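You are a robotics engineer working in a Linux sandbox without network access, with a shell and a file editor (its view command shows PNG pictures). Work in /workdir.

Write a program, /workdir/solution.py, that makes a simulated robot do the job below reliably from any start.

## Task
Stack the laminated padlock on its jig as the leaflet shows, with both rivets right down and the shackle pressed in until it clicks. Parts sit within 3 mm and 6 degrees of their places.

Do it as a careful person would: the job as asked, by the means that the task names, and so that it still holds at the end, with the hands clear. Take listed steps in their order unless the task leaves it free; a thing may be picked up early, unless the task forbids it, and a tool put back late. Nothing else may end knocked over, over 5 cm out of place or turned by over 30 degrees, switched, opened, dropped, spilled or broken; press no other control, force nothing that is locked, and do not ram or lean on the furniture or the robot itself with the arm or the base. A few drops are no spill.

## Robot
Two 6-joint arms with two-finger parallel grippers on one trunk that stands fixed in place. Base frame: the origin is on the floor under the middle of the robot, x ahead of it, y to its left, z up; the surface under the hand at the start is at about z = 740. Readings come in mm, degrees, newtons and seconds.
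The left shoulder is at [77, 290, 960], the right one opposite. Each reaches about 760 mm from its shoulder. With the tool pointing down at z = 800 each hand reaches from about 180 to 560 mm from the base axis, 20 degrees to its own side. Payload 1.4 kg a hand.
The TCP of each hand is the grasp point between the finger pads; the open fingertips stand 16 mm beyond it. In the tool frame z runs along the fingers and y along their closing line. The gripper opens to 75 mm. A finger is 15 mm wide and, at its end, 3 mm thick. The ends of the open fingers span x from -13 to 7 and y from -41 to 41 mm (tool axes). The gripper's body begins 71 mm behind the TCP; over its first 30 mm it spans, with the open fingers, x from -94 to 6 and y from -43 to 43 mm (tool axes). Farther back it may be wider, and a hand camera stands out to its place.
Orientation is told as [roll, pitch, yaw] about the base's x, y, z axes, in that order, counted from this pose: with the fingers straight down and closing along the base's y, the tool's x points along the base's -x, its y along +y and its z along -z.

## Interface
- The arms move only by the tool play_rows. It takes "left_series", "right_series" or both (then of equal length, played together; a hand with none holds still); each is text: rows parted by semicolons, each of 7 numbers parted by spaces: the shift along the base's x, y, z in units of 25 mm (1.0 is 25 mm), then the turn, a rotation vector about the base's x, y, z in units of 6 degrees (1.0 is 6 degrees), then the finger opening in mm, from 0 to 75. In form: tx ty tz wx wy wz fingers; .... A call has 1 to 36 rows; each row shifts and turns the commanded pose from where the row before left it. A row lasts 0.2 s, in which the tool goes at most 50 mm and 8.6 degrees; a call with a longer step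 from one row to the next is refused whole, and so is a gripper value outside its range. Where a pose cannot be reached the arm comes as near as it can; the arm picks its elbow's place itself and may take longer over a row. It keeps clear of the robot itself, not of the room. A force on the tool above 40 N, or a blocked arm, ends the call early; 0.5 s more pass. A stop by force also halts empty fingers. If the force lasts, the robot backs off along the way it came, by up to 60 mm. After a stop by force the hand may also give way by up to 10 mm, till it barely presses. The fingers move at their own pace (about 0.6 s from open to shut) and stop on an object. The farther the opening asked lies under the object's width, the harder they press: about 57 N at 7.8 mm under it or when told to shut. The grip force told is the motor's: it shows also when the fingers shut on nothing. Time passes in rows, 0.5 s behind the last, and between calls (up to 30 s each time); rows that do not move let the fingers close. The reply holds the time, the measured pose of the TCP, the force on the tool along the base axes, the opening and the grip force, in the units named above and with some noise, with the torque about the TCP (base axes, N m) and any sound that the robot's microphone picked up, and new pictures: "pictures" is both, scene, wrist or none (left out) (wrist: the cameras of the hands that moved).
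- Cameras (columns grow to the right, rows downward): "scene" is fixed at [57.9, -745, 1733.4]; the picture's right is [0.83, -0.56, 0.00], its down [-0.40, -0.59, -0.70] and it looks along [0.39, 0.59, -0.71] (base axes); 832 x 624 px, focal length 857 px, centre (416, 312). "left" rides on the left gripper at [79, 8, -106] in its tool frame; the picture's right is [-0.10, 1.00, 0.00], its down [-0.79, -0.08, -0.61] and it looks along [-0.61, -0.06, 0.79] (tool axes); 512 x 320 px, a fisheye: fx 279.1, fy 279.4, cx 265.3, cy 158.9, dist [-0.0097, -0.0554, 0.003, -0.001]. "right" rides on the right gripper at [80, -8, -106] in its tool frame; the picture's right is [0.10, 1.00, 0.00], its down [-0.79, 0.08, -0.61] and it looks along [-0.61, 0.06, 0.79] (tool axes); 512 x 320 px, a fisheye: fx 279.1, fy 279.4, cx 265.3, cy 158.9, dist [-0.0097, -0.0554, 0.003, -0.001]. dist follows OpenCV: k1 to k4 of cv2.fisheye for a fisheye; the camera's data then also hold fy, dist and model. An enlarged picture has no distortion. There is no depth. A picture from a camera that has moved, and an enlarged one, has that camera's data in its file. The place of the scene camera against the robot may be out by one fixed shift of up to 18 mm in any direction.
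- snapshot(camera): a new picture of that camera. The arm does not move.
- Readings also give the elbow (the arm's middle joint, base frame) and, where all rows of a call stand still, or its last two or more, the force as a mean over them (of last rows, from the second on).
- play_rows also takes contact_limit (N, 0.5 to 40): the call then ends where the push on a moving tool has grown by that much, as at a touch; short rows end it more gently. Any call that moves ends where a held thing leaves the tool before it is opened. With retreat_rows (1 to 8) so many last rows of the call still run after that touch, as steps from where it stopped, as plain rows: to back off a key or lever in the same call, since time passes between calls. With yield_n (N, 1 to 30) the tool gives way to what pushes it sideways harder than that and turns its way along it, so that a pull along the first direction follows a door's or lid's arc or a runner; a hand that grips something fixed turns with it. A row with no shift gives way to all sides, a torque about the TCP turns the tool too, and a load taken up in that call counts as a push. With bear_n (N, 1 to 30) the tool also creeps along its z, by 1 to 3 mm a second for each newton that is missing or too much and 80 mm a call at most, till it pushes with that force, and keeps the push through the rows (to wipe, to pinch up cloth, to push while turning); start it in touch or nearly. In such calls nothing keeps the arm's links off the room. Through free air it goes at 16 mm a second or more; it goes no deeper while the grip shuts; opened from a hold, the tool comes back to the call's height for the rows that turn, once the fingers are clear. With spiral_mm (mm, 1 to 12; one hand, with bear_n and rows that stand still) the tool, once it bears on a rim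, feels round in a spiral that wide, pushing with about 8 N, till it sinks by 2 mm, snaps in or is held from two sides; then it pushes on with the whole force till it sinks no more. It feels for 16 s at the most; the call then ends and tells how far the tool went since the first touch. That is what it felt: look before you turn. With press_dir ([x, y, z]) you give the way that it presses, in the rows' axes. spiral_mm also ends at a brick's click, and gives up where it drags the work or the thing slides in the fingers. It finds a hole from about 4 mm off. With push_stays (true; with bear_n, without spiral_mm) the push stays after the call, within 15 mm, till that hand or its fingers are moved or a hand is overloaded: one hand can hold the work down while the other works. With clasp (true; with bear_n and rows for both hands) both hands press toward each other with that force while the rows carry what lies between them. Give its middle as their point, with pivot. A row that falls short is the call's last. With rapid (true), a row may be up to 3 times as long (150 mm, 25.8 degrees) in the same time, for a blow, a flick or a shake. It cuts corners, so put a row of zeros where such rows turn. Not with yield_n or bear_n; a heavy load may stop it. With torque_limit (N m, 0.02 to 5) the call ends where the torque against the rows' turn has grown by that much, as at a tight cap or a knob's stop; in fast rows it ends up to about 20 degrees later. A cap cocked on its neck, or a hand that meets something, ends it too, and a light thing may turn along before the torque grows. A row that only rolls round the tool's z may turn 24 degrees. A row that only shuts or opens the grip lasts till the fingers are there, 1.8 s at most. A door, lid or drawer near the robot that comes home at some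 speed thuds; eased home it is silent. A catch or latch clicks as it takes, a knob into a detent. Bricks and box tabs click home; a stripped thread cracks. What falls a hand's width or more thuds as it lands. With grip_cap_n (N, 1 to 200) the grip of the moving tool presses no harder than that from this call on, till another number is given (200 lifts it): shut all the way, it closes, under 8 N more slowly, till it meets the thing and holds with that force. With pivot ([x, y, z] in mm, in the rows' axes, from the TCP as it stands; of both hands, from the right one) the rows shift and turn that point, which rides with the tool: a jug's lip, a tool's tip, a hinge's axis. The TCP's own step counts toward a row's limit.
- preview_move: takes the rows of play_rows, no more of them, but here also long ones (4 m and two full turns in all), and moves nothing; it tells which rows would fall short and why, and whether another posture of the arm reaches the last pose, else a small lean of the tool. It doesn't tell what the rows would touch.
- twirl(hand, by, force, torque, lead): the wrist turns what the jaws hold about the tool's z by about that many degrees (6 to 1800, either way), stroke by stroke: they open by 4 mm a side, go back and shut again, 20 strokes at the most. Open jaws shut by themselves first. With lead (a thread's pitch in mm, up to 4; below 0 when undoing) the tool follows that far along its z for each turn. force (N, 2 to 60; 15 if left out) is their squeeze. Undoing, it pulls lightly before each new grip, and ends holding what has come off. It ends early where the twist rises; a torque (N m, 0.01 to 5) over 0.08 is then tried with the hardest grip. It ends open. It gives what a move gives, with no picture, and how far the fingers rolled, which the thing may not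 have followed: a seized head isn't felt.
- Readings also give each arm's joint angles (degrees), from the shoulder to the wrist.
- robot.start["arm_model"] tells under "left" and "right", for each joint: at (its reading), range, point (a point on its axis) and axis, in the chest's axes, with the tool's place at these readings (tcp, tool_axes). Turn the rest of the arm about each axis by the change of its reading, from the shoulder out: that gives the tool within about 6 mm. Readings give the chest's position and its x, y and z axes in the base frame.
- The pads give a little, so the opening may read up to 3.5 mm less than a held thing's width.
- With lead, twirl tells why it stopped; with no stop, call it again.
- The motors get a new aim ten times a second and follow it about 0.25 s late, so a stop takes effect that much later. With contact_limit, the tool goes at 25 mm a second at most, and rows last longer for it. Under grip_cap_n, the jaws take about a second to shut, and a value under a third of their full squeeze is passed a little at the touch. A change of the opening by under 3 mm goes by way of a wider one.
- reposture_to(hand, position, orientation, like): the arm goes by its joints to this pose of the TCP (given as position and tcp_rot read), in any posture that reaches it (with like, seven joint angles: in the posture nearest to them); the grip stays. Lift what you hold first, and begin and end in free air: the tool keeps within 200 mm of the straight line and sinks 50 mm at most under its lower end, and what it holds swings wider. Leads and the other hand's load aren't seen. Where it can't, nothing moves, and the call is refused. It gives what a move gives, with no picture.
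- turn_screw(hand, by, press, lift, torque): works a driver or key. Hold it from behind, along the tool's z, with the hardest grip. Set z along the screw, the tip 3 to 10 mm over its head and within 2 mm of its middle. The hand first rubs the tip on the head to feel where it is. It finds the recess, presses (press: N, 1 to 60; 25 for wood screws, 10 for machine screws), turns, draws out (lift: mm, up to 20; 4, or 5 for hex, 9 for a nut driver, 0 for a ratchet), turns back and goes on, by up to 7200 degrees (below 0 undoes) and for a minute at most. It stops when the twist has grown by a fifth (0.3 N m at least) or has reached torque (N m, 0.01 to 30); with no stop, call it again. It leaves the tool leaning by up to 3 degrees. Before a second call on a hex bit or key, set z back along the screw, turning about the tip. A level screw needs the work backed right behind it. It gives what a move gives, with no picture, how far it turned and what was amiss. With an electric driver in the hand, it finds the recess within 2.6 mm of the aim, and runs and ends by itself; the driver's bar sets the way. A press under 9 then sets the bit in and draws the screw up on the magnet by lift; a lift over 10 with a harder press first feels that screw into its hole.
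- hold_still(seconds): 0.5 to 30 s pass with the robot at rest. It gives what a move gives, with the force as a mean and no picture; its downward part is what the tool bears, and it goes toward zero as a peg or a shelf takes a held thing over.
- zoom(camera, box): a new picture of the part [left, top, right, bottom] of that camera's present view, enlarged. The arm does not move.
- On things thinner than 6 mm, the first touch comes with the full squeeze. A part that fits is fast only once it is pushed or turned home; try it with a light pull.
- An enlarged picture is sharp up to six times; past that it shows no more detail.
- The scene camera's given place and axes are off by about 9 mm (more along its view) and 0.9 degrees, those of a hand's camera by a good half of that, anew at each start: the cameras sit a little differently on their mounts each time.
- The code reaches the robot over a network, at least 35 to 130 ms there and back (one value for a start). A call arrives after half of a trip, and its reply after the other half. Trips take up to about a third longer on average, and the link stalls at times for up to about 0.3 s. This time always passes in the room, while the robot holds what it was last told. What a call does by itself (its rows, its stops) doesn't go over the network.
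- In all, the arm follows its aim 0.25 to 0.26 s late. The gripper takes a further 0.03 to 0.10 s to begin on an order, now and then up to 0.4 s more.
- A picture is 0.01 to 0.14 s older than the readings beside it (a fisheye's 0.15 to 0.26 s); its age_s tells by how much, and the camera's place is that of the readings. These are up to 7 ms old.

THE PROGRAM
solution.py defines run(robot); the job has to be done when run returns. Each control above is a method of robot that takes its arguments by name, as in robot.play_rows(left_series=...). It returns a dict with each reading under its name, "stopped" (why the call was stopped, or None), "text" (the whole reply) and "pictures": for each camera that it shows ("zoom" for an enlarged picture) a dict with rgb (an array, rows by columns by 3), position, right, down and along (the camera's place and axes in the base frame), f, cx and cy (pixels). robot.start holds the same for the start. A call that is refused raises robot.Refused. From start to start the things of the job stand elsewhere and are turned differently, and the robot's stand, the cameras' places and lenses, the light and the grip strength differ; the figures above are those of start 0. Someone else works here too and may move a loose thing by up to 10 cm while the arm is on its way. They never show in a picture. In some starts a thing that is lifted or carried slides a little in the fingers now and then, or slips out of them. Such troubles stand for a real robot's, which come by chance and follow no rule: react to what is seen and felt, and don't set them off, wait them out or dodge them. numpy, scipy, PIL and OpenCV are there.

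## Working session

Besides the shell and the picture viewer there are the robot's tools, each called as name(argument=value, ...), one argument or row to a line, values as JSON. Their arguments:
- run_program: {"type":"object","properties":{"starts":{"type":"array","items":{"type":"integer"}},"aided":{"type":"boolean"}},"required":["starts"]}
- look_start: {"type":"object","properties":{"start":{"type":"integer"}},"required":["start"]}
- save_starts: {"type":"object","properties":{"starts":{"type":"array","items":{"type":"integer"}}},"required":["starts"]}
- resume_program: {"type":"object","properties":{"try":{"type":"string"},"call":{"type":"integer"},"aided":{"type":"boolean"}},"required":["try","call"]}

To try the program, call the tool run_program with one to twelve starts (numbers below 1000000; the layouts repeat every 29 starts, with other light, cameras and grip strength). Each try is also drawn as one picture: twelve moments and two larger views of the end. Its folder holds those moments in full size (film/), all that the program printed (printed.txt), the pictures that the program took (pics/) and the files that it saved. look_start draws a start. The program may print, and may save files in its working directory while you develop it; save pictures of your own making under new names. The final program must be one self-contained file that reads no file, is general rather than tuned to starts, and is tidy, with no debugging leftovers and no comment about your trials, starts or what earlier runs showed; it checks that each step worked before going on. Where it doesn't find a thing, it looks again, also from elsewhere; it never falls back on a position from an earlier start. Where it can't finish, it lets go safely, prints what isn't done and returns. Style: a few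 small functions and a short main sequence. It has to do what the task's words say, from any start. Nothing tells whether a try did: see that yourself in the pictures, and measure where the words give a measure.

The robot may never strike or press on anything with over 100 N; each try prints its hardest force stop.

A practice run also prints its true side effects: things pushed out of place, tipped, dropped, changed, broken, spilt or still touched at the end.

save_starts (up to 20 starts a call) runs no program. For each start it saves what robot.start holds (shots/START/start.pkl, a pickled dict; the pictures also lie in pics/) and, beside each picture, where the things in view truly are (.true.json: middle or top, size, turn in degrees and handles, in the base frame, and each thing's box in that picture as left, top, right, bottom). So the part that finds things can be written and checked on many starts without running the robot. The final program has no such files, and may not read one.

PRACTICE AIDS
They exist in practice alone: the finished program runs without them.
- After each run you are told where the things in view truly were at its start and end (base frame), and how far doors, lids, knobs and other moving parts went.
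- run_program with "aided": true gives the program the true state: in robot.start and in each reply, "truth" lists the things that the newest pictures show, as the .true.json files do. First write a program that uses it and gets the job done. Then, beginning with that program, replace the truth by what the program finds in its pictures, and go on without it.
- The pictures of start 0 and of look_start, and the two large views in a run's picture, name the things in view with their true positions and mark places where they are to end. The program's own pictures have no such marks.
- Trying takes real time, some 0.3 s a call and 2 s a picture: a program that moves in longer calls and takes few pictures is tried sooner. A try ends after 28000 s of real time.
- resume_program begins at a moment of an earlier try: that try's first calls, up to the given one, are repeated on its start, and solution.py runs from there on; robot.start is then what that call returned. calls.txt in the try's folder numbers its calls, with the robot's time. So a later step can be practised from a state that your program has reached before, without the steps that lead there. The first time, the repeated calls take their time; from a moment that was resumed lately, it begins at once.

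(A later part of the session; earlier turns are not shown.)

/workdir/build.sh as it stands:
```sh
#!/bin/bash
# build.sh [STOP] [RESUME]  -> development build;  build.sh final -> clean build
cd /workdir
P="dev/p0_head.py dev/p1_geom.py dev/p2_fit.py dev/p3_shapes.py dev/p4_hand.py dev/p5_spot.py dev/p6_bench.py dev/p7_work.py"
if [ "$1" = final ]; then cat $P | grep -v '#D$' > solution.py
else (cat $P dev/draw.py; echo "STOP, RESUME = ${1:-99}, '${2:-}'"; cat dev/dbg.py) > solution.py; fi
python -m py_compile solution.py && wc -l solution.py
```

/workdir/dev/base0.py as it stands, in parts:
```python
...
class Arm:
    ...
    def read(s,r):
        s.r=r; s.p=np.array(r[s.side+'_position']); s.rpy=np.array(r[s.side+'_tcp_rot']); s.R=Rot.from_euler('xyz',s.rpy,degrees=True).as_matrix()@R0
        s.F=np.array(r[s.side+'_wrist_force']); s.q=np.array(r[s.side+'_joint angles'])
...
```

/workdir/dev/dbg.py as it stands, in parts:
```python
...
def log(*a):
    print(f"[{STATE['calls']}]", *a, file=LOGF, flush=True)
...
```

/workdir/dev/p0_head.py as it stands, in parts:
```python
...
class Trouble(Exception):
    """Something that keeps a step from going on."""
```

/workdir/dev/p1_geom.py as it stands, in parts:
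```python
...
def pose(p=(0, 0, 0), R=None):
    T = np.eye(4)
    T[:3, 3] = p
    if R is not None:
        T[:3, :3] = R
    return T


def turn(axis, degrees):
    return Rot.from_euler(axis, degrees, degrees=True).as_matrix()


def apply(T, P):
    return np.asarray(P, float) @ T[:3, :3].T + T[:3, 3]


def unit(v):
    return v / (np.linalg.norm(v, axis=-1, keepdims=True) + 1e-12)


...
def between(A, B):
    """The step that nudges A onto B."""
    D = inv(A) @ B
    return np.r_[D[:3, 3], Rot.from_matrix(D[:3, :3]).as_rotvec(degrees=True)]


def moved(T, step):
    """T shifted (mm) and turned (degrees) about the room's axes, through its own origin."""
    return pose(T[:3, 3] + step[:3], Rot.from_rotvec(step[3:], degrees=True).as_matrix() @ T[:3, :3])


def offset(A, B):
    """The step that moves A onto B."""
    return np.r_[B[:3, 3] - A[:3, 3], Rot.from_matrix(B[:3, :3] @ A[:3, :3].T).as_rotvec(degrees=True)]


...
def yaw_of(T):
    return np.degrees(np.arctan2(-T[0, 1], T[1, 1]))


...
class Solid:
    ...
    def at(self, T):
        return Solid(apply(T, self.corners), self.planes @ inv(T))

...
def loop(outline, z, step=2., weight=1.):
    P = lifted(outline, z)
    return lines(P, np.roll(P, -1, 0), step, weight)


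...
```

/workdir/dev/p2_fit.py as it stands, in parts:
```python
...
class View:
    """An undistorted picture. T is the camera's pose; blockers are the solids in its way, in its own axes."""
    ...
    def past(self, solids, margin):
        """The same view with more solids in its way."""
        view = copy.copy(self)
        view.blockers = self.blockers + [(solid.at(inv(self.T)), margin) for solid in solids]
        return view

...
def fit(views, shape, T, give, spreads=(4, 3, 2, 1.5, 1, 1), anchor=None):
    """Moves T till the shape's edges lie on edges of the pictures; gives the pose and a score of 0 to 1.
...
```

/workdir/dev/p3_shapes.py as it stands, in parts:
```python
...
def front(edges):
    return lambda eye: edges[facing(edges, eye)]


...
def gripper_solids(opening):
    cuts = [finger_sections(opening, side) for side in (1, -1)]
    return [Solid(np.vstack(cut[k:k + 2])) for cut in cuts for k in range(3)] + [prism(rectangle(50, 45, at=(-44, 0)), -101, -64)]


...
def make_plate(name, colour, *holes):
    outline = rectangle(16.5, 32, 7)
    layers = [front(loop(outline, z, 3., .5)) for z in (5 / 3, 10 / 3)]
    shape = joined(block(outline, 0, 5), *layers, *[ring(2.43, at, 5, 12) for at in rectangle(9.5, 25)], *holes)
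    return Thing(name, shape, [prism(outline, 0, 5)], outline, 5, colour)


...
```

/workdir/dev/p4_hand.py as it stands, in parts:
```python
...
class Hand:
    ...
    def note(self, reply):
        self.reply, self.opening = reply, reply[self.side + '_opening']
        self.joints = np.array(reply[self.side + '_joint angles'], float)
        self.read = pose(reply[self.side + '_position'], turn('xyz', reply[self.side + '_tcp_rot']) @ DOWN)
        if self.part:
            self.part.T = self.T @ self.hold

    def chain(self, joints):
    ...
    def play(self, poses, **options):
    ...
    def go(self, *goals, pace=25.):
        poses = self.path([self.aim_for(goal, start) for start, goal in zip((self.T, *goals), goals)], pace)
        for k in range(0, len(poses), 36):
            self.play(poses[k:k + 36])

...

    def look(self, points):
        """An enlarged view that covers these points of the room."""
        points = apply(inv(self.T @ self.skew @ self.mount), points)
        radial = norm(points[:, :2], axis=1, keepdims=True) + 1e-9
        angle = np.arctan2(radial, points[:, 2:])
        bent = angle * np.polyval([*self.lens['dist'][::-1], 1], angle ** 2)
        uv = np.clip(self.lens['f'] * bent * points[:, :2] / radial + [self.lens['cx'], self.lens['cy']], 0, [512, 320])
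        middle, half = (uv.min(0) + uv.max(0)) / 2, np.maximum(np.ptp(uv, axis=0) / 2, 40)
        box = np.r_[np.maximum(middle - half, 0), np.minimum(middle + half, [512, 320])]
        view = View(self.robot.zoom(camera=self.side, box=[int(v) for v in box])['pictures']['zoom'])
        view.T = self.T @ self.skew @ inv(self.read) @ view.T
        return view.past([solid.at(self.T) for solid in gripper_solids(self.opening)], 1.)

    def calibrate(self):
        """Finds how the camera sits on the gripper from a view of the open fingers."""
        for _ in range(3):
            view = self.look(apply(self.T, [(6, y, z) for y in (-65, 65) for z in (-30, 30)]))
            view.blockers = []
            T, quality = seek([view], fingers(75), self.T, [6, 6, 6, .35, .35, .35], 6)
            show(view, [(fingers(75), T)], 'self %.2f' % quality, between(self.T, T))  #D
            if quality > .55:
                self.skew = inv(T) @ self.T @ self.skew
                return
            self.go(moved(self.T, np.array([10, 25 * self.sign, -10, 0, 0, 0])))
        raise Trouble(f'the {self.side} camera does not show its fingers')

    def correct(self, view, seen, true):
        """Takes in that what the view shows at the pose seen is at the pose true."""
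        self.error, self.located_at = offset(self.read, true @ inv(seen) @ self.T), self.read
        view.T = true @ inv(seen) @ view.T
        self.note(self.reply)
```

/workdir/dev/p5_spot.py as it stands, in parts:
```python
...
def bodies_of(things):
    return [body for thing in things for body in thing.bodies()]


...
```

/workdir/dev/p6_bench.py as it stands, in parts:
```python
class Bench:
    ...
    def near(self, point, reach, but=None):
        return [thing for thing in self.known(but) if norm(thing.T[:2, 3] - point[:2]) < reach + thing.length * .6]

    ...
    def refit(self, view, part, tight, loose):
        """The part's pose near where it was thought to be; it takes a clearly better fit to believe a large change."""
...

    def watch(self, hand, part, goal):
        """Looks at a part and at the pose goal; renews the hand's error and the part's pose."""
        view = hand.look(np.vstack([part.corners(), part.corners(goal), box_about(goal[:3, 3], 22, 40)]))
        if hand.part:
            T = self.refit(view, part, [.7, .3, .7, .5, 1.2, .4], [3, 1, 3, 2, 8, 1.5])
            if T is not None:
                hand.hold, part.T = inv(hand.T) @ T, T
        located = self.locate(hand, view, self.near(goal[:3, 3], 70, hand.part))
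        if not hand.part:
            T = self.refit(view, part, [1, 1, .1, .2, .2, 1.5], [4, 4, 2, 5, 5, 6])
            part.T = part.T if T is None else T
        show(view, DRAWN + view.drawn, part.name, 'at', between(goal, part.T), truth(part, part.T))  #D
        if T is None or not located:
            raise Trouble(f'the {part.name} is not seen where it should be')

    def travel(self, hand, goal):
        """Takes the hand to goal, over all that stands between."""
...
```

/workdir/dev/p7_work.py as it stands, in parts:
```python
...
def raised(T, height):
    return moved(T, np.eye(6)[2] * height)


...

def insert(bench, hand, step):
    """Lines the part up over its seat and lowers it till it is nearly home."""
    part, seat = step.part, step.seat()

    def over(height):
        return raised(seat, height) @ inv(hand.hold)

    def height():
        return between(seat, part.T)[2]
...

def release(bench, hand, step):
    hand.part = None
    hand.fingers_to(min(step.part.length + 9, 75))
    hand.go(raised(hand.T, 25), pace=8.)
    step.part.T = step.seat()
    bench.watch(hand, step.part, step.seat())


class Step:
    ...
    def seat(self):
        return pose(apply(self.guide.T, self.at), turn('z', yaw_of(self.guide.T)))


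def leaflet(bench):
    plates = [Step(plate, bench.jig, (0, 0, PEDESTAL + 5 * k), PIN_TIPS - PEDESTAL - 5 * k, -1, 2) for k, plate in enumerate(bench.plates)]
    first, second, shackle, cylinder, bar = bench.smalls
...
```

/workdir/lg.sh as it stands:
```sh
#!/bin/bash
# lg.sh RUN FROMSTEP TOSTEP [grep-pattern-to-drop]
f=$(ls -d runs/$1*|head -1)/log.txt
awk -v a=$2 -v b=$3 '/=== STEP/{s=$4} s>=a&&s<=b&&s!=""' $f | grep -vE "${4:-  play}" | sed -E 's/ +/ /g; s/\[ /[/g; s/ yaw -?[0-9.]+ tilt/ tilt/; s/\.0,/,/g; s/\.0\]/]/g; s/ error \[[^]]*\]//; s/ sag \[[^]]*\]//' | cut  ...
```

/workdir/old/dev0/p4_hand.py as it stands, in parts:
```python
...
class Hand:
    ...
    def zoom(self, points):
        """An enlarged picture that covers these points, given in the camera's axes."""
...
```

```bash
cd /workdir && head -5 runs/015_start1/calls.txt; sed -n 114,118p runs/015_start1/calls.txt | cut -c1-150; python - <<'E'
s=open('dev/p4_hand.py').read()
a=s.index('    def look('); b=s.index('    def calibrate')
s=s[:a]+'''    def box_for(self, points):
        """The part of the fisheye picture that holds these points of the room."""
        points = apply(inv(self.T @ self.skew @ self.mount), points)
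        radial = norm(points[:, :2], axis=1, keepdims=True) + 1e-9
        angle = np.arctan2(radial, points[:, 2:])
        bent = angle * np.polyval([*self.lens['dist'][::-1], 1], angle ** 2)
        uv = np.clip(self.lens['f'] * bent * points[:, :2] / radial + [self.lens['cx'], self.lens['cy']], 0, [512, 320])
        middle, half = (uv.min(0) + uv.max(0)) / 2, np.maximum(np.ptp(uv, axis=0) / 2, 40)
        return [int(v) for v in np.r_[np.maximum(middle - half, 0), np.minimum(middle + half, [512, 320])]]

    def look(self, points):
        """An enlarged view of these points of the room, taken with the arm at rest."""
        for _ in range(3):
            view = View(self.robot.zoom(camera=self.side, box=self.box_for(points))['pictures']['zoom'])
            creep = view.T[:3, 3] - (self.read @ self.mount)[:3, 3]
            log('  creep', creep)  #D
            if norm(creep) < 1:
                break
            self.note(self.robot.hold_still(seconds=.5))
        self.read = moved(self.read, np.r_[creep, 0, 0, 0])
        self.carry()
        view.T = self.T @ self.skew @ inv(self.read) @ view.T
        return view.past([solid.at(self.T) for solid in gripper_solids(self.opening)], 1.)

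'''+s[b:]
s=s.replace('''        if self.part:
            self.part.T = self.T @ self.hold
''','''        self.carry()

    def carry(self):
        if self.part:
            self.part.T = self.T @ self.hold
''').replace("        self.note(self.reply)\n","        self.carry()\n")
open('dev/p4_hand.py','w').write(s)

s=open('dev/p7_work.py').read()
a=s.index('def insert('); b=s.index('def release')
s=s[:a]+'''def feed(bench, hand, step, depth):
    """Lowers the part in small steps, steering it toward its seat, till it is depth into the mouth.

    Where it lands on the rim, it bears lightly on that and slides on."""
    part, free, touches = step.part, None, 0
    for k in range(30):
        if k % 2 == 0 and step.height() < step.mouth + 9:
            bench.watch(hand, part, step.seat(), step.guide)
        miss, gap = offset(part.T, step.seat()), step.height() - step.mouth
        log(' feed', k, 'gap %.1f' % gap, miss, 'lag', offset(hand.aim, hand.read)[:3])  #D
        if gap < -depth:
            return True
        if gap > 1.2 or free is None:
            free = hand.aim[2, 3] - gap
            shift = np.r_[.7 * miss[:2], -np.clip(gap / 2 - norm(miss[:2]) / 2, 1.5, 3.5), .5 * miss[3:]]
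        else:
            touches += 1
            side = unit(miss[:2]) * np.clip(1.2 * norm(miss[:2]), 0, 1.5)
            shift = np.r_[side, -np.clip(hand.aim[2, 3] - free + 9, 0, 3), 0, 0, .5 * miss[5]]
        if touches > 10:
            break
        hand.play([moved(part.T, shift) @ inv(part.T) @ hand.aim])
    return False


def insert(bench, hand, step):
    """Lines the part up over its seat and lowers it till it is nearly home."""
    part = step.part

    def over(height):
        return raised(step.seat(), height) @ inv(hand.hold)

    for _ in range(5):
        bench.travel(hand, over(step.mouth + 25)) if _ == 0 else hand.go(over(step.mouth + 20))
        bench.watch(hand, part, step.seat(), step.guide)
        hand.go(over(step.mouth + 12), pace=8.)
        if feed(bench, hand, step, 2.8):
            break
    else:
        raise Trouble(f'the {part.name} does not go in')
    for _ in range(5):
        if step.height() < step.drop + 1:
            break
        hand.go(over(max(step.drop - 1, step.height() - 15)), pace=6.)
    log('release at', between(step.seat(), part.T))  #D


'''+s[b:]
s=s.replace('''        return pose(apply(self.guide.T, self.at), turn('z', yaw_of(self.guide.T)))
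''','''        return pose(apply(self.guide.T, self.at), turn('z', yaw_of(self.guide.T)))

    def height(self):
        return between(self.seat(), self.part.T)[2]
''')
open('dev/p7_work.py','w').write(s)

s=open('dev/p6_bench.py').read()
s=s.replace('''    def watch(self, hand, part, goal):''','''    def watch(self, hand, part, goal, guide=None):''')
s=s.replace('''        if not hand.part:
            T = self.refit(view, part, [1, 1, .1''','''        if located and guide in self.plates:
            guide.T = fit([view.past(bodies_of(self.near(goal[:3, 3], 30, guide)), -.4)], guide.shape, guide.T, [.4, .4, 0, 0, 0, .6])[0]
            log(' guide', between(self.jig.T, guide.T)); view.drawn.append((guide.shape, guide.T, view.past(bodies_of(self.near(goal[:3, 3], 30, guide)), -.4)))  #D
        if not hand.part:
            T = self.refit(view, part, [1, 1, .1''')
open('dev/p6_bench.py','w').write(s)
s=open('dev/p3_shapes.py').read()
s=s.replace("front(loop(outline, z, 3., .5))","front(loop(outline, z, 4., .3))")
open('dev/p3_shapes.py','w').write(s)
E
./build.sh 99 /workdir/runs/015_start1/state2.pkl
```

```text
1 0.1 s zoom
2 0.3 s zoom
3 2.7 s play_rows
4 2.8 s zoom
5 3.4 s zoom
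114 117.3 s play_rows
115 117.3 s zoom
116 121.9 s play_rows
117 124.5 s play_rows
118 124.6 s zoom
1010 solution.py
```

resume_program(
  try="015_start1",
  call=115,
  aided=true,
)

```text
start 1: the program ran to its end; ended at 497 s after 403 calls; force stops 0; side effects: none; picture: runs/016_start1/film.png
truly, at the start (base frame, mm): keyhole plate middle [462.0, 70.0, 760.0], turned -90.0 degrees; core plate middle [465.0, 165.0, 760.0], turned -93.0 degrees; core plate middle [588.0, 75.0, 760.0], turned -86.0 degrees; core plate middle [526.0, 166.0, 760.0], turned -90.0 degrees; latch plate middle [590.0, 166.0, 760.0], turned -90.0 degrees; shackle plate middle [525.0, 64.0, 760.0], turned -89.0 degrees; lock cylinder middle [510.0, -208.0, 758.0], turned -99.0 degrees; locking bar middle [513.0, -165.0, 750.0], turned -88.0 degrees; rivet middle [476.0, -255.0, 765.0], turned -90.0 degrees; rivet middle [524.0, -255.0, 765.0], turned -90.0 degrees; shackle middle [562.0, -184.0, 780.0], turned -90.0 degrees; lock case middle [458.0, -384.0, 761.0], turned -86.0 degrees; dead bolt middle [536.0, -374.0, 757.0], turned -90.0 degrees; cover plate middle [608.0, -384.0, 759.0], turned -90.0 degrees; bolt keep middle [536.0, -458.0, 758.0], turned -90.0 degrees
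truly, at the end (base frame, mm): keyhole plate middle [506.0, -47.0, 758.0], turned -90.0 degrees; core plate middle [506.0, -47.0, 768.0], turned -90.0 degrees; core plate middle [506.0, -47.0, 763.0], turned -90.0 degrees; core plate middle [506.0, -48.0, 773.0], turned -90.0 degrees; latch plate middle [506.0, -48.0, 778.0], turned -90.0 degrees; shackle plate middle [506.0, -47.0, 783.0], turned -90.0 degrees; lock cylinder middle [506.0, -47.0, 771.0], turned -101.0 degrees; locking bar middle [506.0, -47.0, 778.0], turned -90.0 degrees; rivet middle [497.0, -22.0, 773.0], turned -92.0 degrees; rivet middle [516.0, -72.0, 773.0], turned -92.0 degrees; shackle middle [506.0, -47.0, 794.0], turned -90.0 degrees; padlock leaflet middle [741.0, -89.0, 873.0], turned -93.0 degrees; lock case middle [458.0, -384.0, 761.0], turned -86.0 degrees; dead bolt middle [536.0, -374.0, 757.0], turned -90.0 degrees; cover plate middle [608.0, -384.0, 759.0], turned -90.0 degrees; bolt keep middle [536.0, -458.0, 758.0], turned -90.0 degrees
```

```bash
cd /workdir && ./lg.sh 016_start1 2 11 "  play|creep|refit|locate|guide|settle|PIC" | cut -c1-100; grep -i -E "click|sound" runs/016_start1/log.txt | head; ./lg.sh 016_start1 10 11 "creep|locate|guide" | tail -32
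```

```text
[0] === STEP 2 cpu 1 t 0.0 0.0
[1] plan lock cylinder cost 0.0 lean 20 yaw -0 26.8
[17] gripped 14.3 [-0.07 -0.52 -0.05 0.25 0.29 -0.04]
[21] feed 0 gap 3.2 [5.20 1.62 -8.22 0.41 -0.70 -0.01] lag [-5.49 -2.57 -14.27]
[22] feed 1 gap 4.0 [2.47 1.01 -9.05 0.23 -0.30 -0.18] lag [-6.33 -3.04 -12.10]
[24] feed 2 gap 5.4 [2.64 -0.21 -10.37 -0.20 -0.28 -0.39] lag [-7.05 -2.64 -10.56]
[25] feed 3 gap 7.9 [-0.57 -0.54 -12.87 -0.38 0.13 -0.27] lag [-5.88 -2.26 -6.54]
[26] feed 4 gap 9.0 [-3.56 -1.80 -14.02 -0.54 0.83 -0.05] lag [-2.88 -0.77 -1.83]
[27] feed 5 gap 8.5 [-4.05 -2.09 -13.54 -0.53 1.03 -0.05] lag [-0.19 0.66 0.33]
[29] feed 6 gap 7.2 [-2.63 -1.79 -12.17 -0.55 0.87 -0.13] lag [-0.00 1.83 0.17]
[30] feed 7 gap 7.2 [-2.22 -0.03 -12.22 -0.47 0.57 0.01] lag [1.34 1.25 2.35]
[32] feed 8 gap 5.9 [-0.23 -0.55 -10.86 -0.23 0.52 -0.10] lag [2.02 0.63 3.96]
[33] feed 9 gap 3.8 [1.27 0.04 -8.82 0.13 0.11 -0.15] lag [0.74 0.52 4.62]
[35] feed 10 gap -0.7 [0.11 0.45 -4.33 -0.37 -0.19 -0.14] lag [-0.71 0.72 2.66]
[36] feed 11 gap -2.3 [-1.09 0.46 -2.66 -0.37 -0.19 -0.04] lag [0.33 0.18 3.99]
[38] feed 12 gap -4.6 [-0.97 0.09 -0.41 -0.31 -0.17 0.02] lag [1.61 0.21 3.58]
[38] release at [0.97 -0.07 0.41 0.30 0.18 -0.02]
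[41] === STEP 3 cpu 5 t 120.8 155.4
[42] plan core plate cost 0.5 lean 25 yaw -5 75.0
[56] gripped 62.9 [-0.91 -0.40 -0.66 0.09 0.55 0.04]
[60] feed 0 gap 7.8 [4.23 -2.59 -32.75 -0.39 -0.34 0.43] lag [-1.55 3.33 0.73]
[61] feed 1 gap 6.7 [0.56 -0.10 -31.70 -0.30 -0.24 0.38] lag [-0.77 2.62 1.22]
[63] feed 2 gap 4.6 [-0.54 2.16 -29.62 0.15 0.07 -0.02] lag [1.33 0.95 2.07]
[64] feed 3 gap -1.5 [1.29 -0.28 -23.55 -0.30 -0.33 -0.06] lag [-0.02 1.76 -2.49]
[66] feed 4 gap -3.6 [0.69 0.00 -21.35 -0.16 -0.44 -0.10] lag [-0.67 2.89 -0.90]
[67] release at [-2.45 -1.81 1.19 0.07 0.05 -0.07]
[70] === STEP 4 cpu 9 t 187.2 158.6
[70] plan core plate cost 0.5 lean 25 yaw -1 75.0
[81] gripped 63.2 [0.01 0.04 -0.06 0.09 0.34 0.26]
[85] feed 0 gap 7.4 [1.78 -3.95 -27.42 -0.67 -0.41 -0.10] lag [0.47 3.15 1.33]
[86] feed 1 gap 5.7 [1.26 -2.48 -25.70 -0.58 -0.51 -0.06] lag [-0.17 4.36 1.25]
[88] feed 2 gap 4.8 [0.36 -0.57 -24.80 -0.34 -0.30 -0.12] lag [0.00 3.70 1.85]
[89] feed 3 gap 0.2 [0.41 -0.13 -20.18 -0.25 -0.20 -0.07] lag [-0.29 3.63 -0.66]
[91] feed 4 gap -0.9 [-0.05 0.33 -19.09 -0.15 -0.13 -0.16] lag [-0.09 3.63 1.52]
[92] feed 5 gap -0.6 [0.15 1.36 -19.40 0.12 -0.14 0.07] lag [-0.24 2.28 4.84]
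[94] feed 6 gap -4.5 [0.47 0.57 -15.52 -0.05 -0.28 0.13] lag [-0.78 3.13 0.12]
[99] release at [0.73 -0.73 6.30 -0.11 -0.43 -0.07]
[102] === STEP 5 cpu 13 t 219.6 158.6
[102] plan latch plate cost 0.5 lean 25 yaw -2 75.0
[122] gripped 62.9 [0.79 -0.39 0.38 0.00 0.05 0.03]
[126] feed 0 gap 8.8 [0.65 -2.82 -23.80 -0.48 -0.30 0.34] lag [1.13 2.40 2.07]
[127] feed 1 gap 7.5 [-1.48 0.28 -22.52 -0.04 -0.16 -0.14] lag [2.84 1.30 3.80]
[129] feed 2 gap -2.2 [0.86 -1.11 -12.84 -0.26 -0.50 -0.13] lag [2.12 2.08 -2.51]
[130] feed 3 gap -2.0 [1.19 -0.72 -12.98 -0.26 -0.50 -0.13] lag [0.85 2.86 0.63]
[132] feed 4 gap -3.1 [0.02 -0.16 -11.85 -0.12 -0.45 -0.10] lag [0.28 3.53 2.02]
[137] release at [0.17 0.21 3.60 -0.05 -0.06 0.07]
[140] === STEP 6 cpu 16 t 258.8 158.6
[141] plan locking bar cost 8.6 lean 20 yaw 0 34.1
[163] gripped 21.6 [-1.35 1.02 0.12 -0.04 1.09 0.16]
[167] feed 0 gap 4.8 [4.78 3.59 -9.81 0.60 0.60 0.05] lag [-2.20 -3.23 -9.86]
[168] feed 1 gap 10.8 [-0.96 0.94 -15.85 0.16 1.41 0.18] lag [-0.20 -3.07 -2.50]
[169] feed 2 gap 11.2 [-0.97 -1.84 -16.24 -0.04 1.11 -0.19] lag [0.36 -1.00 1.36]
[170] feed 3 gap 8.8 [-0.28 -0.91 -13.82 0.03 0.51 -0.15] lag [0.33 -0.62 2.47]
[172] feed 4 gap 7.1 [0.30 -1.68 -12.07 -0.09 -1.11 -0.29] lag [0.11 -0.57 2.83]
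[173] feed 5 gap 6.9 [-2.33 -3.36 -11.92 -0.36 -0.40 -0.30] lag [2.37 2.19 5.36]
[175] feed 6 gap 0.1 [1.49 -0.86 -5.07 0.04 0.65 -0.29] lag [0.89 1.11 1.20]
[176] feed 7 gap 0.0 [1.13 -1.38 -5.02 -0.05 0.86 -0.22] lag [-0.18 2.35 4.15]
[178] feed 8 gap 0.0 [1.25 -1.03 -5.02 -0.14 1.27 -0.26] lag [-1.41 3.32 6.60]
[179] feed 9 gap 0.2 [0.53 -0.62 -5.16 -0.14 1.27 -0.16] lag [-1.89 3.87 9.75]
[181] feed 10 gap -0.0 [0.68 -1.01 -4.96 -0.39 1.32 -0.25] lag [-2.38 4.60 12.12]
[182] feed 11 gap -2.2 [-1.00 -0.28 -2.79 -0.57 1.53 -0.11] lag [-1.63 5.04 12.28]
[184] feed 12 gap -2.6 [-1.12 -0.02 -2.41 -0.70 1.85 -0.23] lag [-0.37 5.44 12.28]
[185] feed 13 gap -2.5 [-1.11 -0.09 -2.52 -0.79 2.05 -0.16] lag [0.86 5.51 12.38]
[187] feed 14 gap -2.6 [-1.10 0.10 -2.43 -0.78 2.13 -0.15] lag [2.12 5.36 12.27]
[188] feed 15 gap -2.3 [-1.10 -0.23 -2.65 -1.05 2.35 0.15] lag [3.35 5.49 12.48]
[190] feed 16 gap -2.5 [-1.07 0.06 -2.51 -1.07 2.57 0.16] lag [4.45 5.58 12.20]
[194] feed 0 gap 2.6 [5.79 4.02 -7.58 0.94 -0.32 -0.10] lag [-2.67 -3.68 -11.86]
[195] feed 1 gap 3.6 [3.08 1.42 -8.65 0.39 0.29 -0.19] lag [-4.15 -3.81 -9.58]
[197] feed 2 gap 8.6 [-2.12 -1.03 -13.60 -0.17 -0.38 -0.13] lag [-1.44 -2.36 -3.31]
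[198] feed 3 gap 7.0 [-1.89 -2.33 -11.95 -0.34 -0.17 0.20] lag [-0.21 -0.42 -1.81]
[200] feed 4 gap 3.3 [-0.59 -0.53 -8.29 -0.35 -0.73 0.30] lag [-0.92 -1.28 -4.28]
[201] feed 5 gap 1.1 [-0.09 -0.18 -6.13 0.22 -0.45 0.31] lag [-0.88 -1.14 -4.86]
[203] feed 6 gap -1.4 [0.21 0.96 -3.63 0.36 1.55 0.13] lag [-0.41 -0.91 -3.76]
[204] feed 7 gap -1.3 [-0.33 0.44 -3.73 0.26 1.66 0.10] lag [-0.11 -1.58 -0.66]
[206] feed 8 gap -1.9 [-0.44 -0.13 -3.10 0.29 2.32 0.01] lag [0.24 -1.52 1.15]
[207] feed 9 gap -1.4 [-0.34 -0.25 -3.60 0.29 2.42 0.01] lag [0.64 -1.25 3.34]
[209] feed 10 gap -2.0 [-0.47 -0.15 -3.01 0.18 2.65 -0.01] lag [0.94 -1.08 3.05]
[210] feed 11 gap -1.7 [-0.48 -0.18 -3.30 0.18 2.65 -0.01] lag [1.52 -0.87 3.34]
[212] feed 12 gap -2.1 [-0.54 -0.05 -2.94 0.17 2.80 0.08] lag [2.12 -0.80 2.95]
[213] feed 13 gap -1.8 [-0.42 -0.29 -3.22 0.17 2.80 0.08] lag [2.67 -0.49 3.24]
[215] feed 14 gap -2.0 [-0.52 -0.09 -2.96 0.20 2.83 0.09] lag [3.22 -0.38 2.95]
[216] feed 15 gap -1.9 [-0.47 -0.35 -3.15 0.11 3.03 0.05] lag [3.75 -0.03 3.14]
[220] feed 0 gap 1.7 [7.87 2.48 -6.69 0.79 -0.77 -0.09] lag [-4.88 -1.21 -13.23]
[221] feed 1 gap 7.0 [1.53 -0.52 -12.04 0.24 0.24 -0.08] lag [-4.17 0.11 -6.64]
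[223] feed 2 gap 6.8 [1.57 -0.90 -11.82 0.10 -1.10 -0.12] lag [-5.33 0.23 -3.83]
[224] feed 3 gap 6.2 [-3.24 -2.20 -11.20 -0.53 -0.19 0.04] lag [-1.72 1.99 -2.05]
[226] feed 4 gap -0.7 [-1.25 0.42 -4.31 0.02 2.10 -0.13] lag [-3.51 1.40 -7.19]
[227] feed 5 gap -2.1 [-1.54 0.35 -2.87 -0.07 2.40 -0.06] lag [-1.92 0.96 -5.64]
[229] feed 6 gap -3.5 [-0.66 0.80 -1.50 -0.14 2.80 -0.01] lag [-1.34 1.66 -3.69]
[229] release at [0.68 -0.78 1.50 0.22 -2.79 0.01]
[232] === STEP 7 cpu 27 t 263.1 333.1
[233] plan shackle plate cost 0.5 lean 25 yaw -1 75.0
[253] gripped 63.0 [-0.18 -0.17 0.23 -0.11 1.03 0.23]
[256] feed 0 gap 9.9 [1.99 -1.48 -19.85 -0.22 -0.37 0.08] lag [-1.65 4.87 1.62]
[257] feed 1 gap 8.2 [-1.33 1.88 -18.20 0.41 0.44 0.03] lag [0.12 2.68 3.45]
[259] feed 2 gap 2.4 [1.06 -1.33 -12.43 -0.04 -0.78 0.52] lag [-0.81 3.90 0.62]
[260] feed 3 gap 1.8 [1.27 -0.57 -11.85 -0.13 -0.78 0.58] lag [-1.58 4.06 1.57]
[262] feed 4 gap -0.8 [-1.20 1.15 -9.15 0.38 -0.27 0.38] lag [-0.26 2.60 0.89]
[263] feed 5 gap -0.5 [-1.23 1.44 -9.48 0.56 -0.06 0.38] lag [0.83 1.34 4.21]
[265] feed 6 gap -0.9 [-1.27 1.20 -9.05 0.80 0.12 0.40] lag [1.53 0.83 6.12]
[266] feed 7 gap -0.7 [-1.17 1.78 -9.26 1.14 0.46 -0.01] lag [2.47 -0.68 9.31]
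[268] feed 8 gap -0.9 [-1.67 1.39 -9.07 1.25 0.63 -0.18] lag [3.88 -1.30 9.50]
[269] feed 9 gap -0.4 [-1.43 1.66 -9.60 1.34 0.83 -0.12] lag [4.72 -2.51 10.02]
[271] feed 10 gap -1.0 [-1.78 1.38 -9.04 1.48 1.07 -0.12] lag [5.78 -2.96 9.92]
[272] feed 11 gap -0.4 [-2.51 0.55 -9.57 1.73 1.49 -0.26] lag [7.56 -2.99 10.42]
[274] feed 12 gap -0.9 [-1.80 1.37 -9.15 1.81 1.64 -0.20] lag [8.09 -4.17 9.74]
[275] feed 13 gap 0.0 [-1.56 1.49 -10.04 1.91 1.90 0.27] lag [8.95 -5.18 10.62]
[277] feed 14 gap -0.8 [-1.56 1.18 -9.25 2.15 2.31 0.08] lag [10.20 -5.04 9.58]
[280] feed 0 gap 10.8 [2.02 -0.88 -20.81 -0.22 -0.30 0.12] lag [-1.14 1.81 3.08]
[281] feed 1 gap 6.1 [1.44 -0.80 -16.10 -0.31 -0.40 0.07] lag [-1.90 2.29 1.92]
[283] feed 2 gap 3.7 [0.73 0.81 -13.67 -0.33 -0.51 0.44] lag [-1.56 1.12 1.77]
[284] feed 3 gap -3.2 [-0.33 -0.81 -6.79 -0.43 -0.40 0.31] lag [-0.92 2.10 -3.56]
[289] release at [-0.83 0.06 3.32 -0.10 -0.12 -0.09]
[292] === STEP 8 cpu 33 t 388.6 336.3
[293] plan rivet cost 0.0 lean 20 yaw 0 19.2
[312] gripped 6.4 [-0.09 -0.46 0.15 -0.05 -1.04 0.14]
[315] feed 0 gap 9.2 [0.36 1.49 -39.19 0.44 -0.42 -0.07] lag [-1.02 -1.06 -7.65]
[316] feed 1 gap 8.4 [-1.43 0.66 -38.36 0.09 0.09 0.26] lag [0.29 -1.31 -5.14]
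[318] feed 2 gap 0.6 [1.43 1.81 -30.58 0.33 4.08 0.30] lag [-0.38 -2.39 -7.31]
[319] feed 3 gap 0.4 [0.36 1.01 -30.44 0.33 4.28 0.10] lag [-0.32 -2.78 -4.48]
[321] feed 4 gap 0.8 [-0.40 -0.22 -30.76 0.00 4.55 -0.03] lag [-0.24 -2.89 -1.47]
[322] feed 5 gap 1.5 [-2.22 -2.70 -31.52 -0.34 5.06 -0.09] lag [1.64 -0.43 2.22]
[324] feed 6 gap 0.8 [1.24 -3.68 -30.84 -0.23 3.24 -0.48] lag [0.08 0.32 3.10]
[325] feed 7 gap 0.7 [1.08 -3.49 -30.67 -0.23 3.24 -0.48] lag [-0.35 1.53 5.93]
[327] feed 8 gap -0.2 [-0.69 -3.86 -29.84 -0.68 3.47 -0.21] lag [0.52 2.48 7.75]
[328] feed 9 gap 0.2 [-1.06 -4.31 -30.22 -0.77 3.57 -0.25] lag [1.03 4.32 11.13]
[330] feed 10 gap -0.3 [-0.94 -3.89 -29.74 -1.13 3.55 -0.20] lag [1.36 5.43 10.92]
[331] feed 11 gap 0.1 [-1.31 -3.67 -30.07 -1.31 3.66 -0.18] lag [1.96 6.52 11.24]
[333] feed 12 gap -0.4 [-1.21 -3.87 -29.63 -1.52 3.62 -0.17] lag [2.37 7.82 10.98]
[334] feed 13 gap -0.3 [-1.56 -3.75 -29.70 -1.88 3.74 -0.12] lag [3.05 8.85 11.04]
[337] feed 0 gap 11.2 [0.14 0.17 -41.25 -0.12 0.01 -0.10] lag [0.90 1.41 6.12]
[338] feed 1 gap 7.8 [0.44 0.17 -37.85 -0.12 0.01 -0.10] lag [0.48 1.25 6.24]
[340] feed 2 gap 4.5 [-0.01 0.54 -34.55 -0.02 0.14 -0.09] lag [0.27 1.46 6.79]
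[341] feed 3 gap 0.7 [1.64 0.44 -30.70 0.25 -0.27 0.02] lag [-1.11 1.40 4.98]
[343] feed 4 gap -1.3 [0.88 0.95 -28.71 0.11 -0.27 0.19] lag [-1.80 0.63 6.09]
[344] feed 5 gap -4.9 [0.99 0.23 -25.08 0.20 -0.48 0.13] lag [-2.73 0.30 5.48]
[346] release at [-0.98 0.63 2.40 0.16 0.07 -0.09]
[349] === STEP 9 cpu 38 t 393.0 441.5
[349] plan rivet cost 0.0 lean 20 yaw -0 19.2
[358] gripped 7.0 [0.15 -0.24 0.76 -0.02 -1.47 -0.21]
[361] feed 0 gap 9.6 [1.99 1.03 -39.58 0.30 -0.59 -0.22] lag [-0.52 -0.48 3.92]
[362] feed 1 gap 8.9 [-0.23 -0.63 -38.90 -0.07 -0.18 0.24] lag [0.14 0.31 6.64]
[364] feed 2 gap 3.9 [0.51 -0.44 -33.90 0.07 -0.49 0.39] lag [-0.43 0.38 4.61]
[365] feed 3 gap 0.7 [-0.27 -0.78 -30.66 -0.01 -0.09 0.05] lag [-0.06 0.97 2.95]
[367] feed 4 gap -2.4 [0.09 -0.42 -27.56 0.14 -0.30 0.06] lag [0.27 1.13 2.90]
[368] feed 5 gap -4.6 [-0.48 -0.46 -25.41 0.05 -0.20 0.12] lag [0.67 1.61 3.75]
[370] release at [1.11 -0.14 2.74 0.04 -0.21 -0.18]
[373] === STEP 10 cpu 41 t 393.0 467.1
[373] plan shackle cost 0.0 lean 20 yaw -2 54.4
[383] gripped 42.3 [0.33 0.63 -0.88 0.11 0.11 -0.03]
[386] feed 0 gap 10.1 [0.56 1.18 -35.09 0.43 -0.48 -0.29] lag [-1.18 -0.92 -5.83]
[387] feed 1 gap 6.8 [0.26 -0.40 -31.80 -0.04 -0.36 0.14] lag [-1.21 -0.33 -5.74]
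[389] feed 2 gap 4.5 [-0.16 0.21 -29.48 -0.09 -0.08 0.15] lag [-0.98 0.29 -4.65]
[390] feed 3 gap 1.8 [0.13 1.36 -26.75 0.00 -0.18 0.18] lag [-0.99 -0.96 -5.24]
[392] feed 4 gap -1.5 [0.48 0.37 -23.45 -0.13 0.07 0.44] lag [-1.80 -1.04 -7.54]
[393] feed 5 gap -1.4 [-0.57 -0.33 -23.55 -0.42 0.08 0.04] lag [-1.22 -1.06 -4.44]
[395] feed 6 gap -4.2 [0.29 -0.36 -20.85 -0.26 0.23 0.02] lag [-1.52 -0.24 -4.31]
[400] release at [0.66 -0.47 1.79 -0.01 0.18 -0.03]
[403] END cpu 44
[385] PIC 106 shackle at [3.34 -1.35 46.03 -0.63 -0.13 0.12] TRUE [509, -49, 839] tilt 1 z [806, 872]
[386] play r 2 read-aim [-1.18 -0.92 -5.83 -0.99 0.68 0.15] F [2.00 1.30 -0.30] open 42.3 
[386] feed 0 gap 10.1 [0.56 1.18 -35.09 0.43 -0.48 -0.29] lag [-1.18 -0.92 -5.83]
[387] play r 1 read-aim [-1.21 -0.33 -5.74 -0.73 0.83 -0.14] F [2.30 1.40 -0.40] open 42.3 
[387] feed 1 gap 6.8 [0.26 -0.40 -31.80 -0.04 -0.36 0.14] lag [-1.21 -0.33 -5.74]
[388] play r 1 read-aim [-0.78 0.23 -4.57 -0.62 0.81 -0.18] F [1.80 -0.10 -0.30] open 42.3 
[389] refit shackle 0.53 [0.02 -0.13 0.01 0.01 -0.11 -0.04] 0.53 [-0.53 -0.34 -0.19 -0.33 0.74 0.08]
[389] PIC 107 shackle at [0.16 -0.21 29.48 0.08 0.08 -0.20] TRUE [506, -48, 823] tilt 0 z [790, 855]
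[389] feed 2 gap 4.5 [-0.16 0.21 -29.48 -0.09 -0.08 0.15] lag [-0.98 0.29 -4.65]
[390] play r 1 read-aim [-0.99 -0.96 -5.24 -0.67 0.95 -0.29] F [1.50 0.90 0.00] open 42.3 
[390] feed 3 gap 1.8 [0.13 1.36 -26.75 0.00 -0.18 0.18] lag [-0.99 -0.96 -5.24]
[391] play r 1 read-aim [-1.26 -0.81 -7.34 -0.58 0.73 -0.34] F [1.40 0.80 -0.70] open 42.3 
[392] refit shackle 0.52 [-0.14 0.13 0.06 -0.04 -0.16 0.03] 0.55 [-0.63 0.20 -0.26 0.09 0.80 0.17]
[392] PIC 108 shackle at [-0.51 -0.44 23.45 0.14 -0.07 -0.27] TRUE [506, -48, 816] tilt 0 z [784, 849]
[392] feed 4 gap -1.5 [0.48 0.37 -23.45 -0.13 0.07 0.44] lag [-1.80 -1.04 -7.54]
[393] play r 1 read-aim [-1.22 -1.06 -4.44 -0.30 0.73 -0.16] F [1.90 1.30 -0.30] open 42.3 
[393] feed 5 gap -1.4 [-0.57 -0.33 -23.55 -0.42 0.08 0.04] lag [-1.22 -1.06 -4.44]
[394] play r 1 read-aim [-1.73 0.04 -4.04 -0.40 0.73 -0.21] F [-1.60 -1.00 -0.50] open 42.3 
[395] refit shackle 0.56 [-0.02 -0.01 0.19 -0.10 -0.07 -0.01] 0.56 [0.04 -0.02 0.37 -0.13 -0.42 -0.04]
[395] PIC 109 shackle at [-0.32 0.35 20.85 0.27 -0.22 -0.02] TRUE [506, -48, 814] tilt 0 z [781, 846]
[395] feed 6 gap -4.2 [0.29 -0.36 -20.85 -0.26 0.23 0.02] lag [-1.52 -0.24 -4.31]
[396] play r 6 read-aim [1.35 1.62 5.14 0.40 -0.40 -0.38] F [0.90 0.80 0.00] open 42.3 
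[397] play r 2 read-aim [-0.64 0.30 0.50 -0.12 0.42 -0.14] F [1.30 1.40 0.80] open 42.3 
[398] play r 2 read-aim [-0.12 0.60 2.34 -0.04 0.23 -0.08] F [1.20 1.00 2.10] open 42.3 
[399] play r 2 read-aim [-0.35 0.41 1.27 -0.11 0.33 -0.14] F [2.20 1.00 2.10] open 42.3 
[400] play r 2 read-aim [-0.35 0.41 1.27 -0.11 0.33 -0.14] F [0.90 1.20 1.70] open 42.3 
[400] release at [0.66 -0.47 1.79 -0.01 0.18 -0.03]
[401] play r 3 read-aim [0.45 0.81 1.27 -0.01 0.13 -0.11] F [-0.40 0.30 -0.50] open 52.3 
[402] play r 6 read-aim [-1.28 0.35 -9.80 -0.72 0.91 -0.20] F [2.90 2.40 0.30] open 52.3 
[403] refit shackle 0.43 [1.76 -0.05 0.02 -0.01 0.07 -0.63] 0.59 [0.31 0.23 1.30 0.16 -0.02 0.20]
[403] PIC 110 shackle at [0.31 0.23 1.30 0.16 -0.02 0.20] TRUE [506, -47, 794] tilt 0 z [762, 827]
[403] END cpu 44
```

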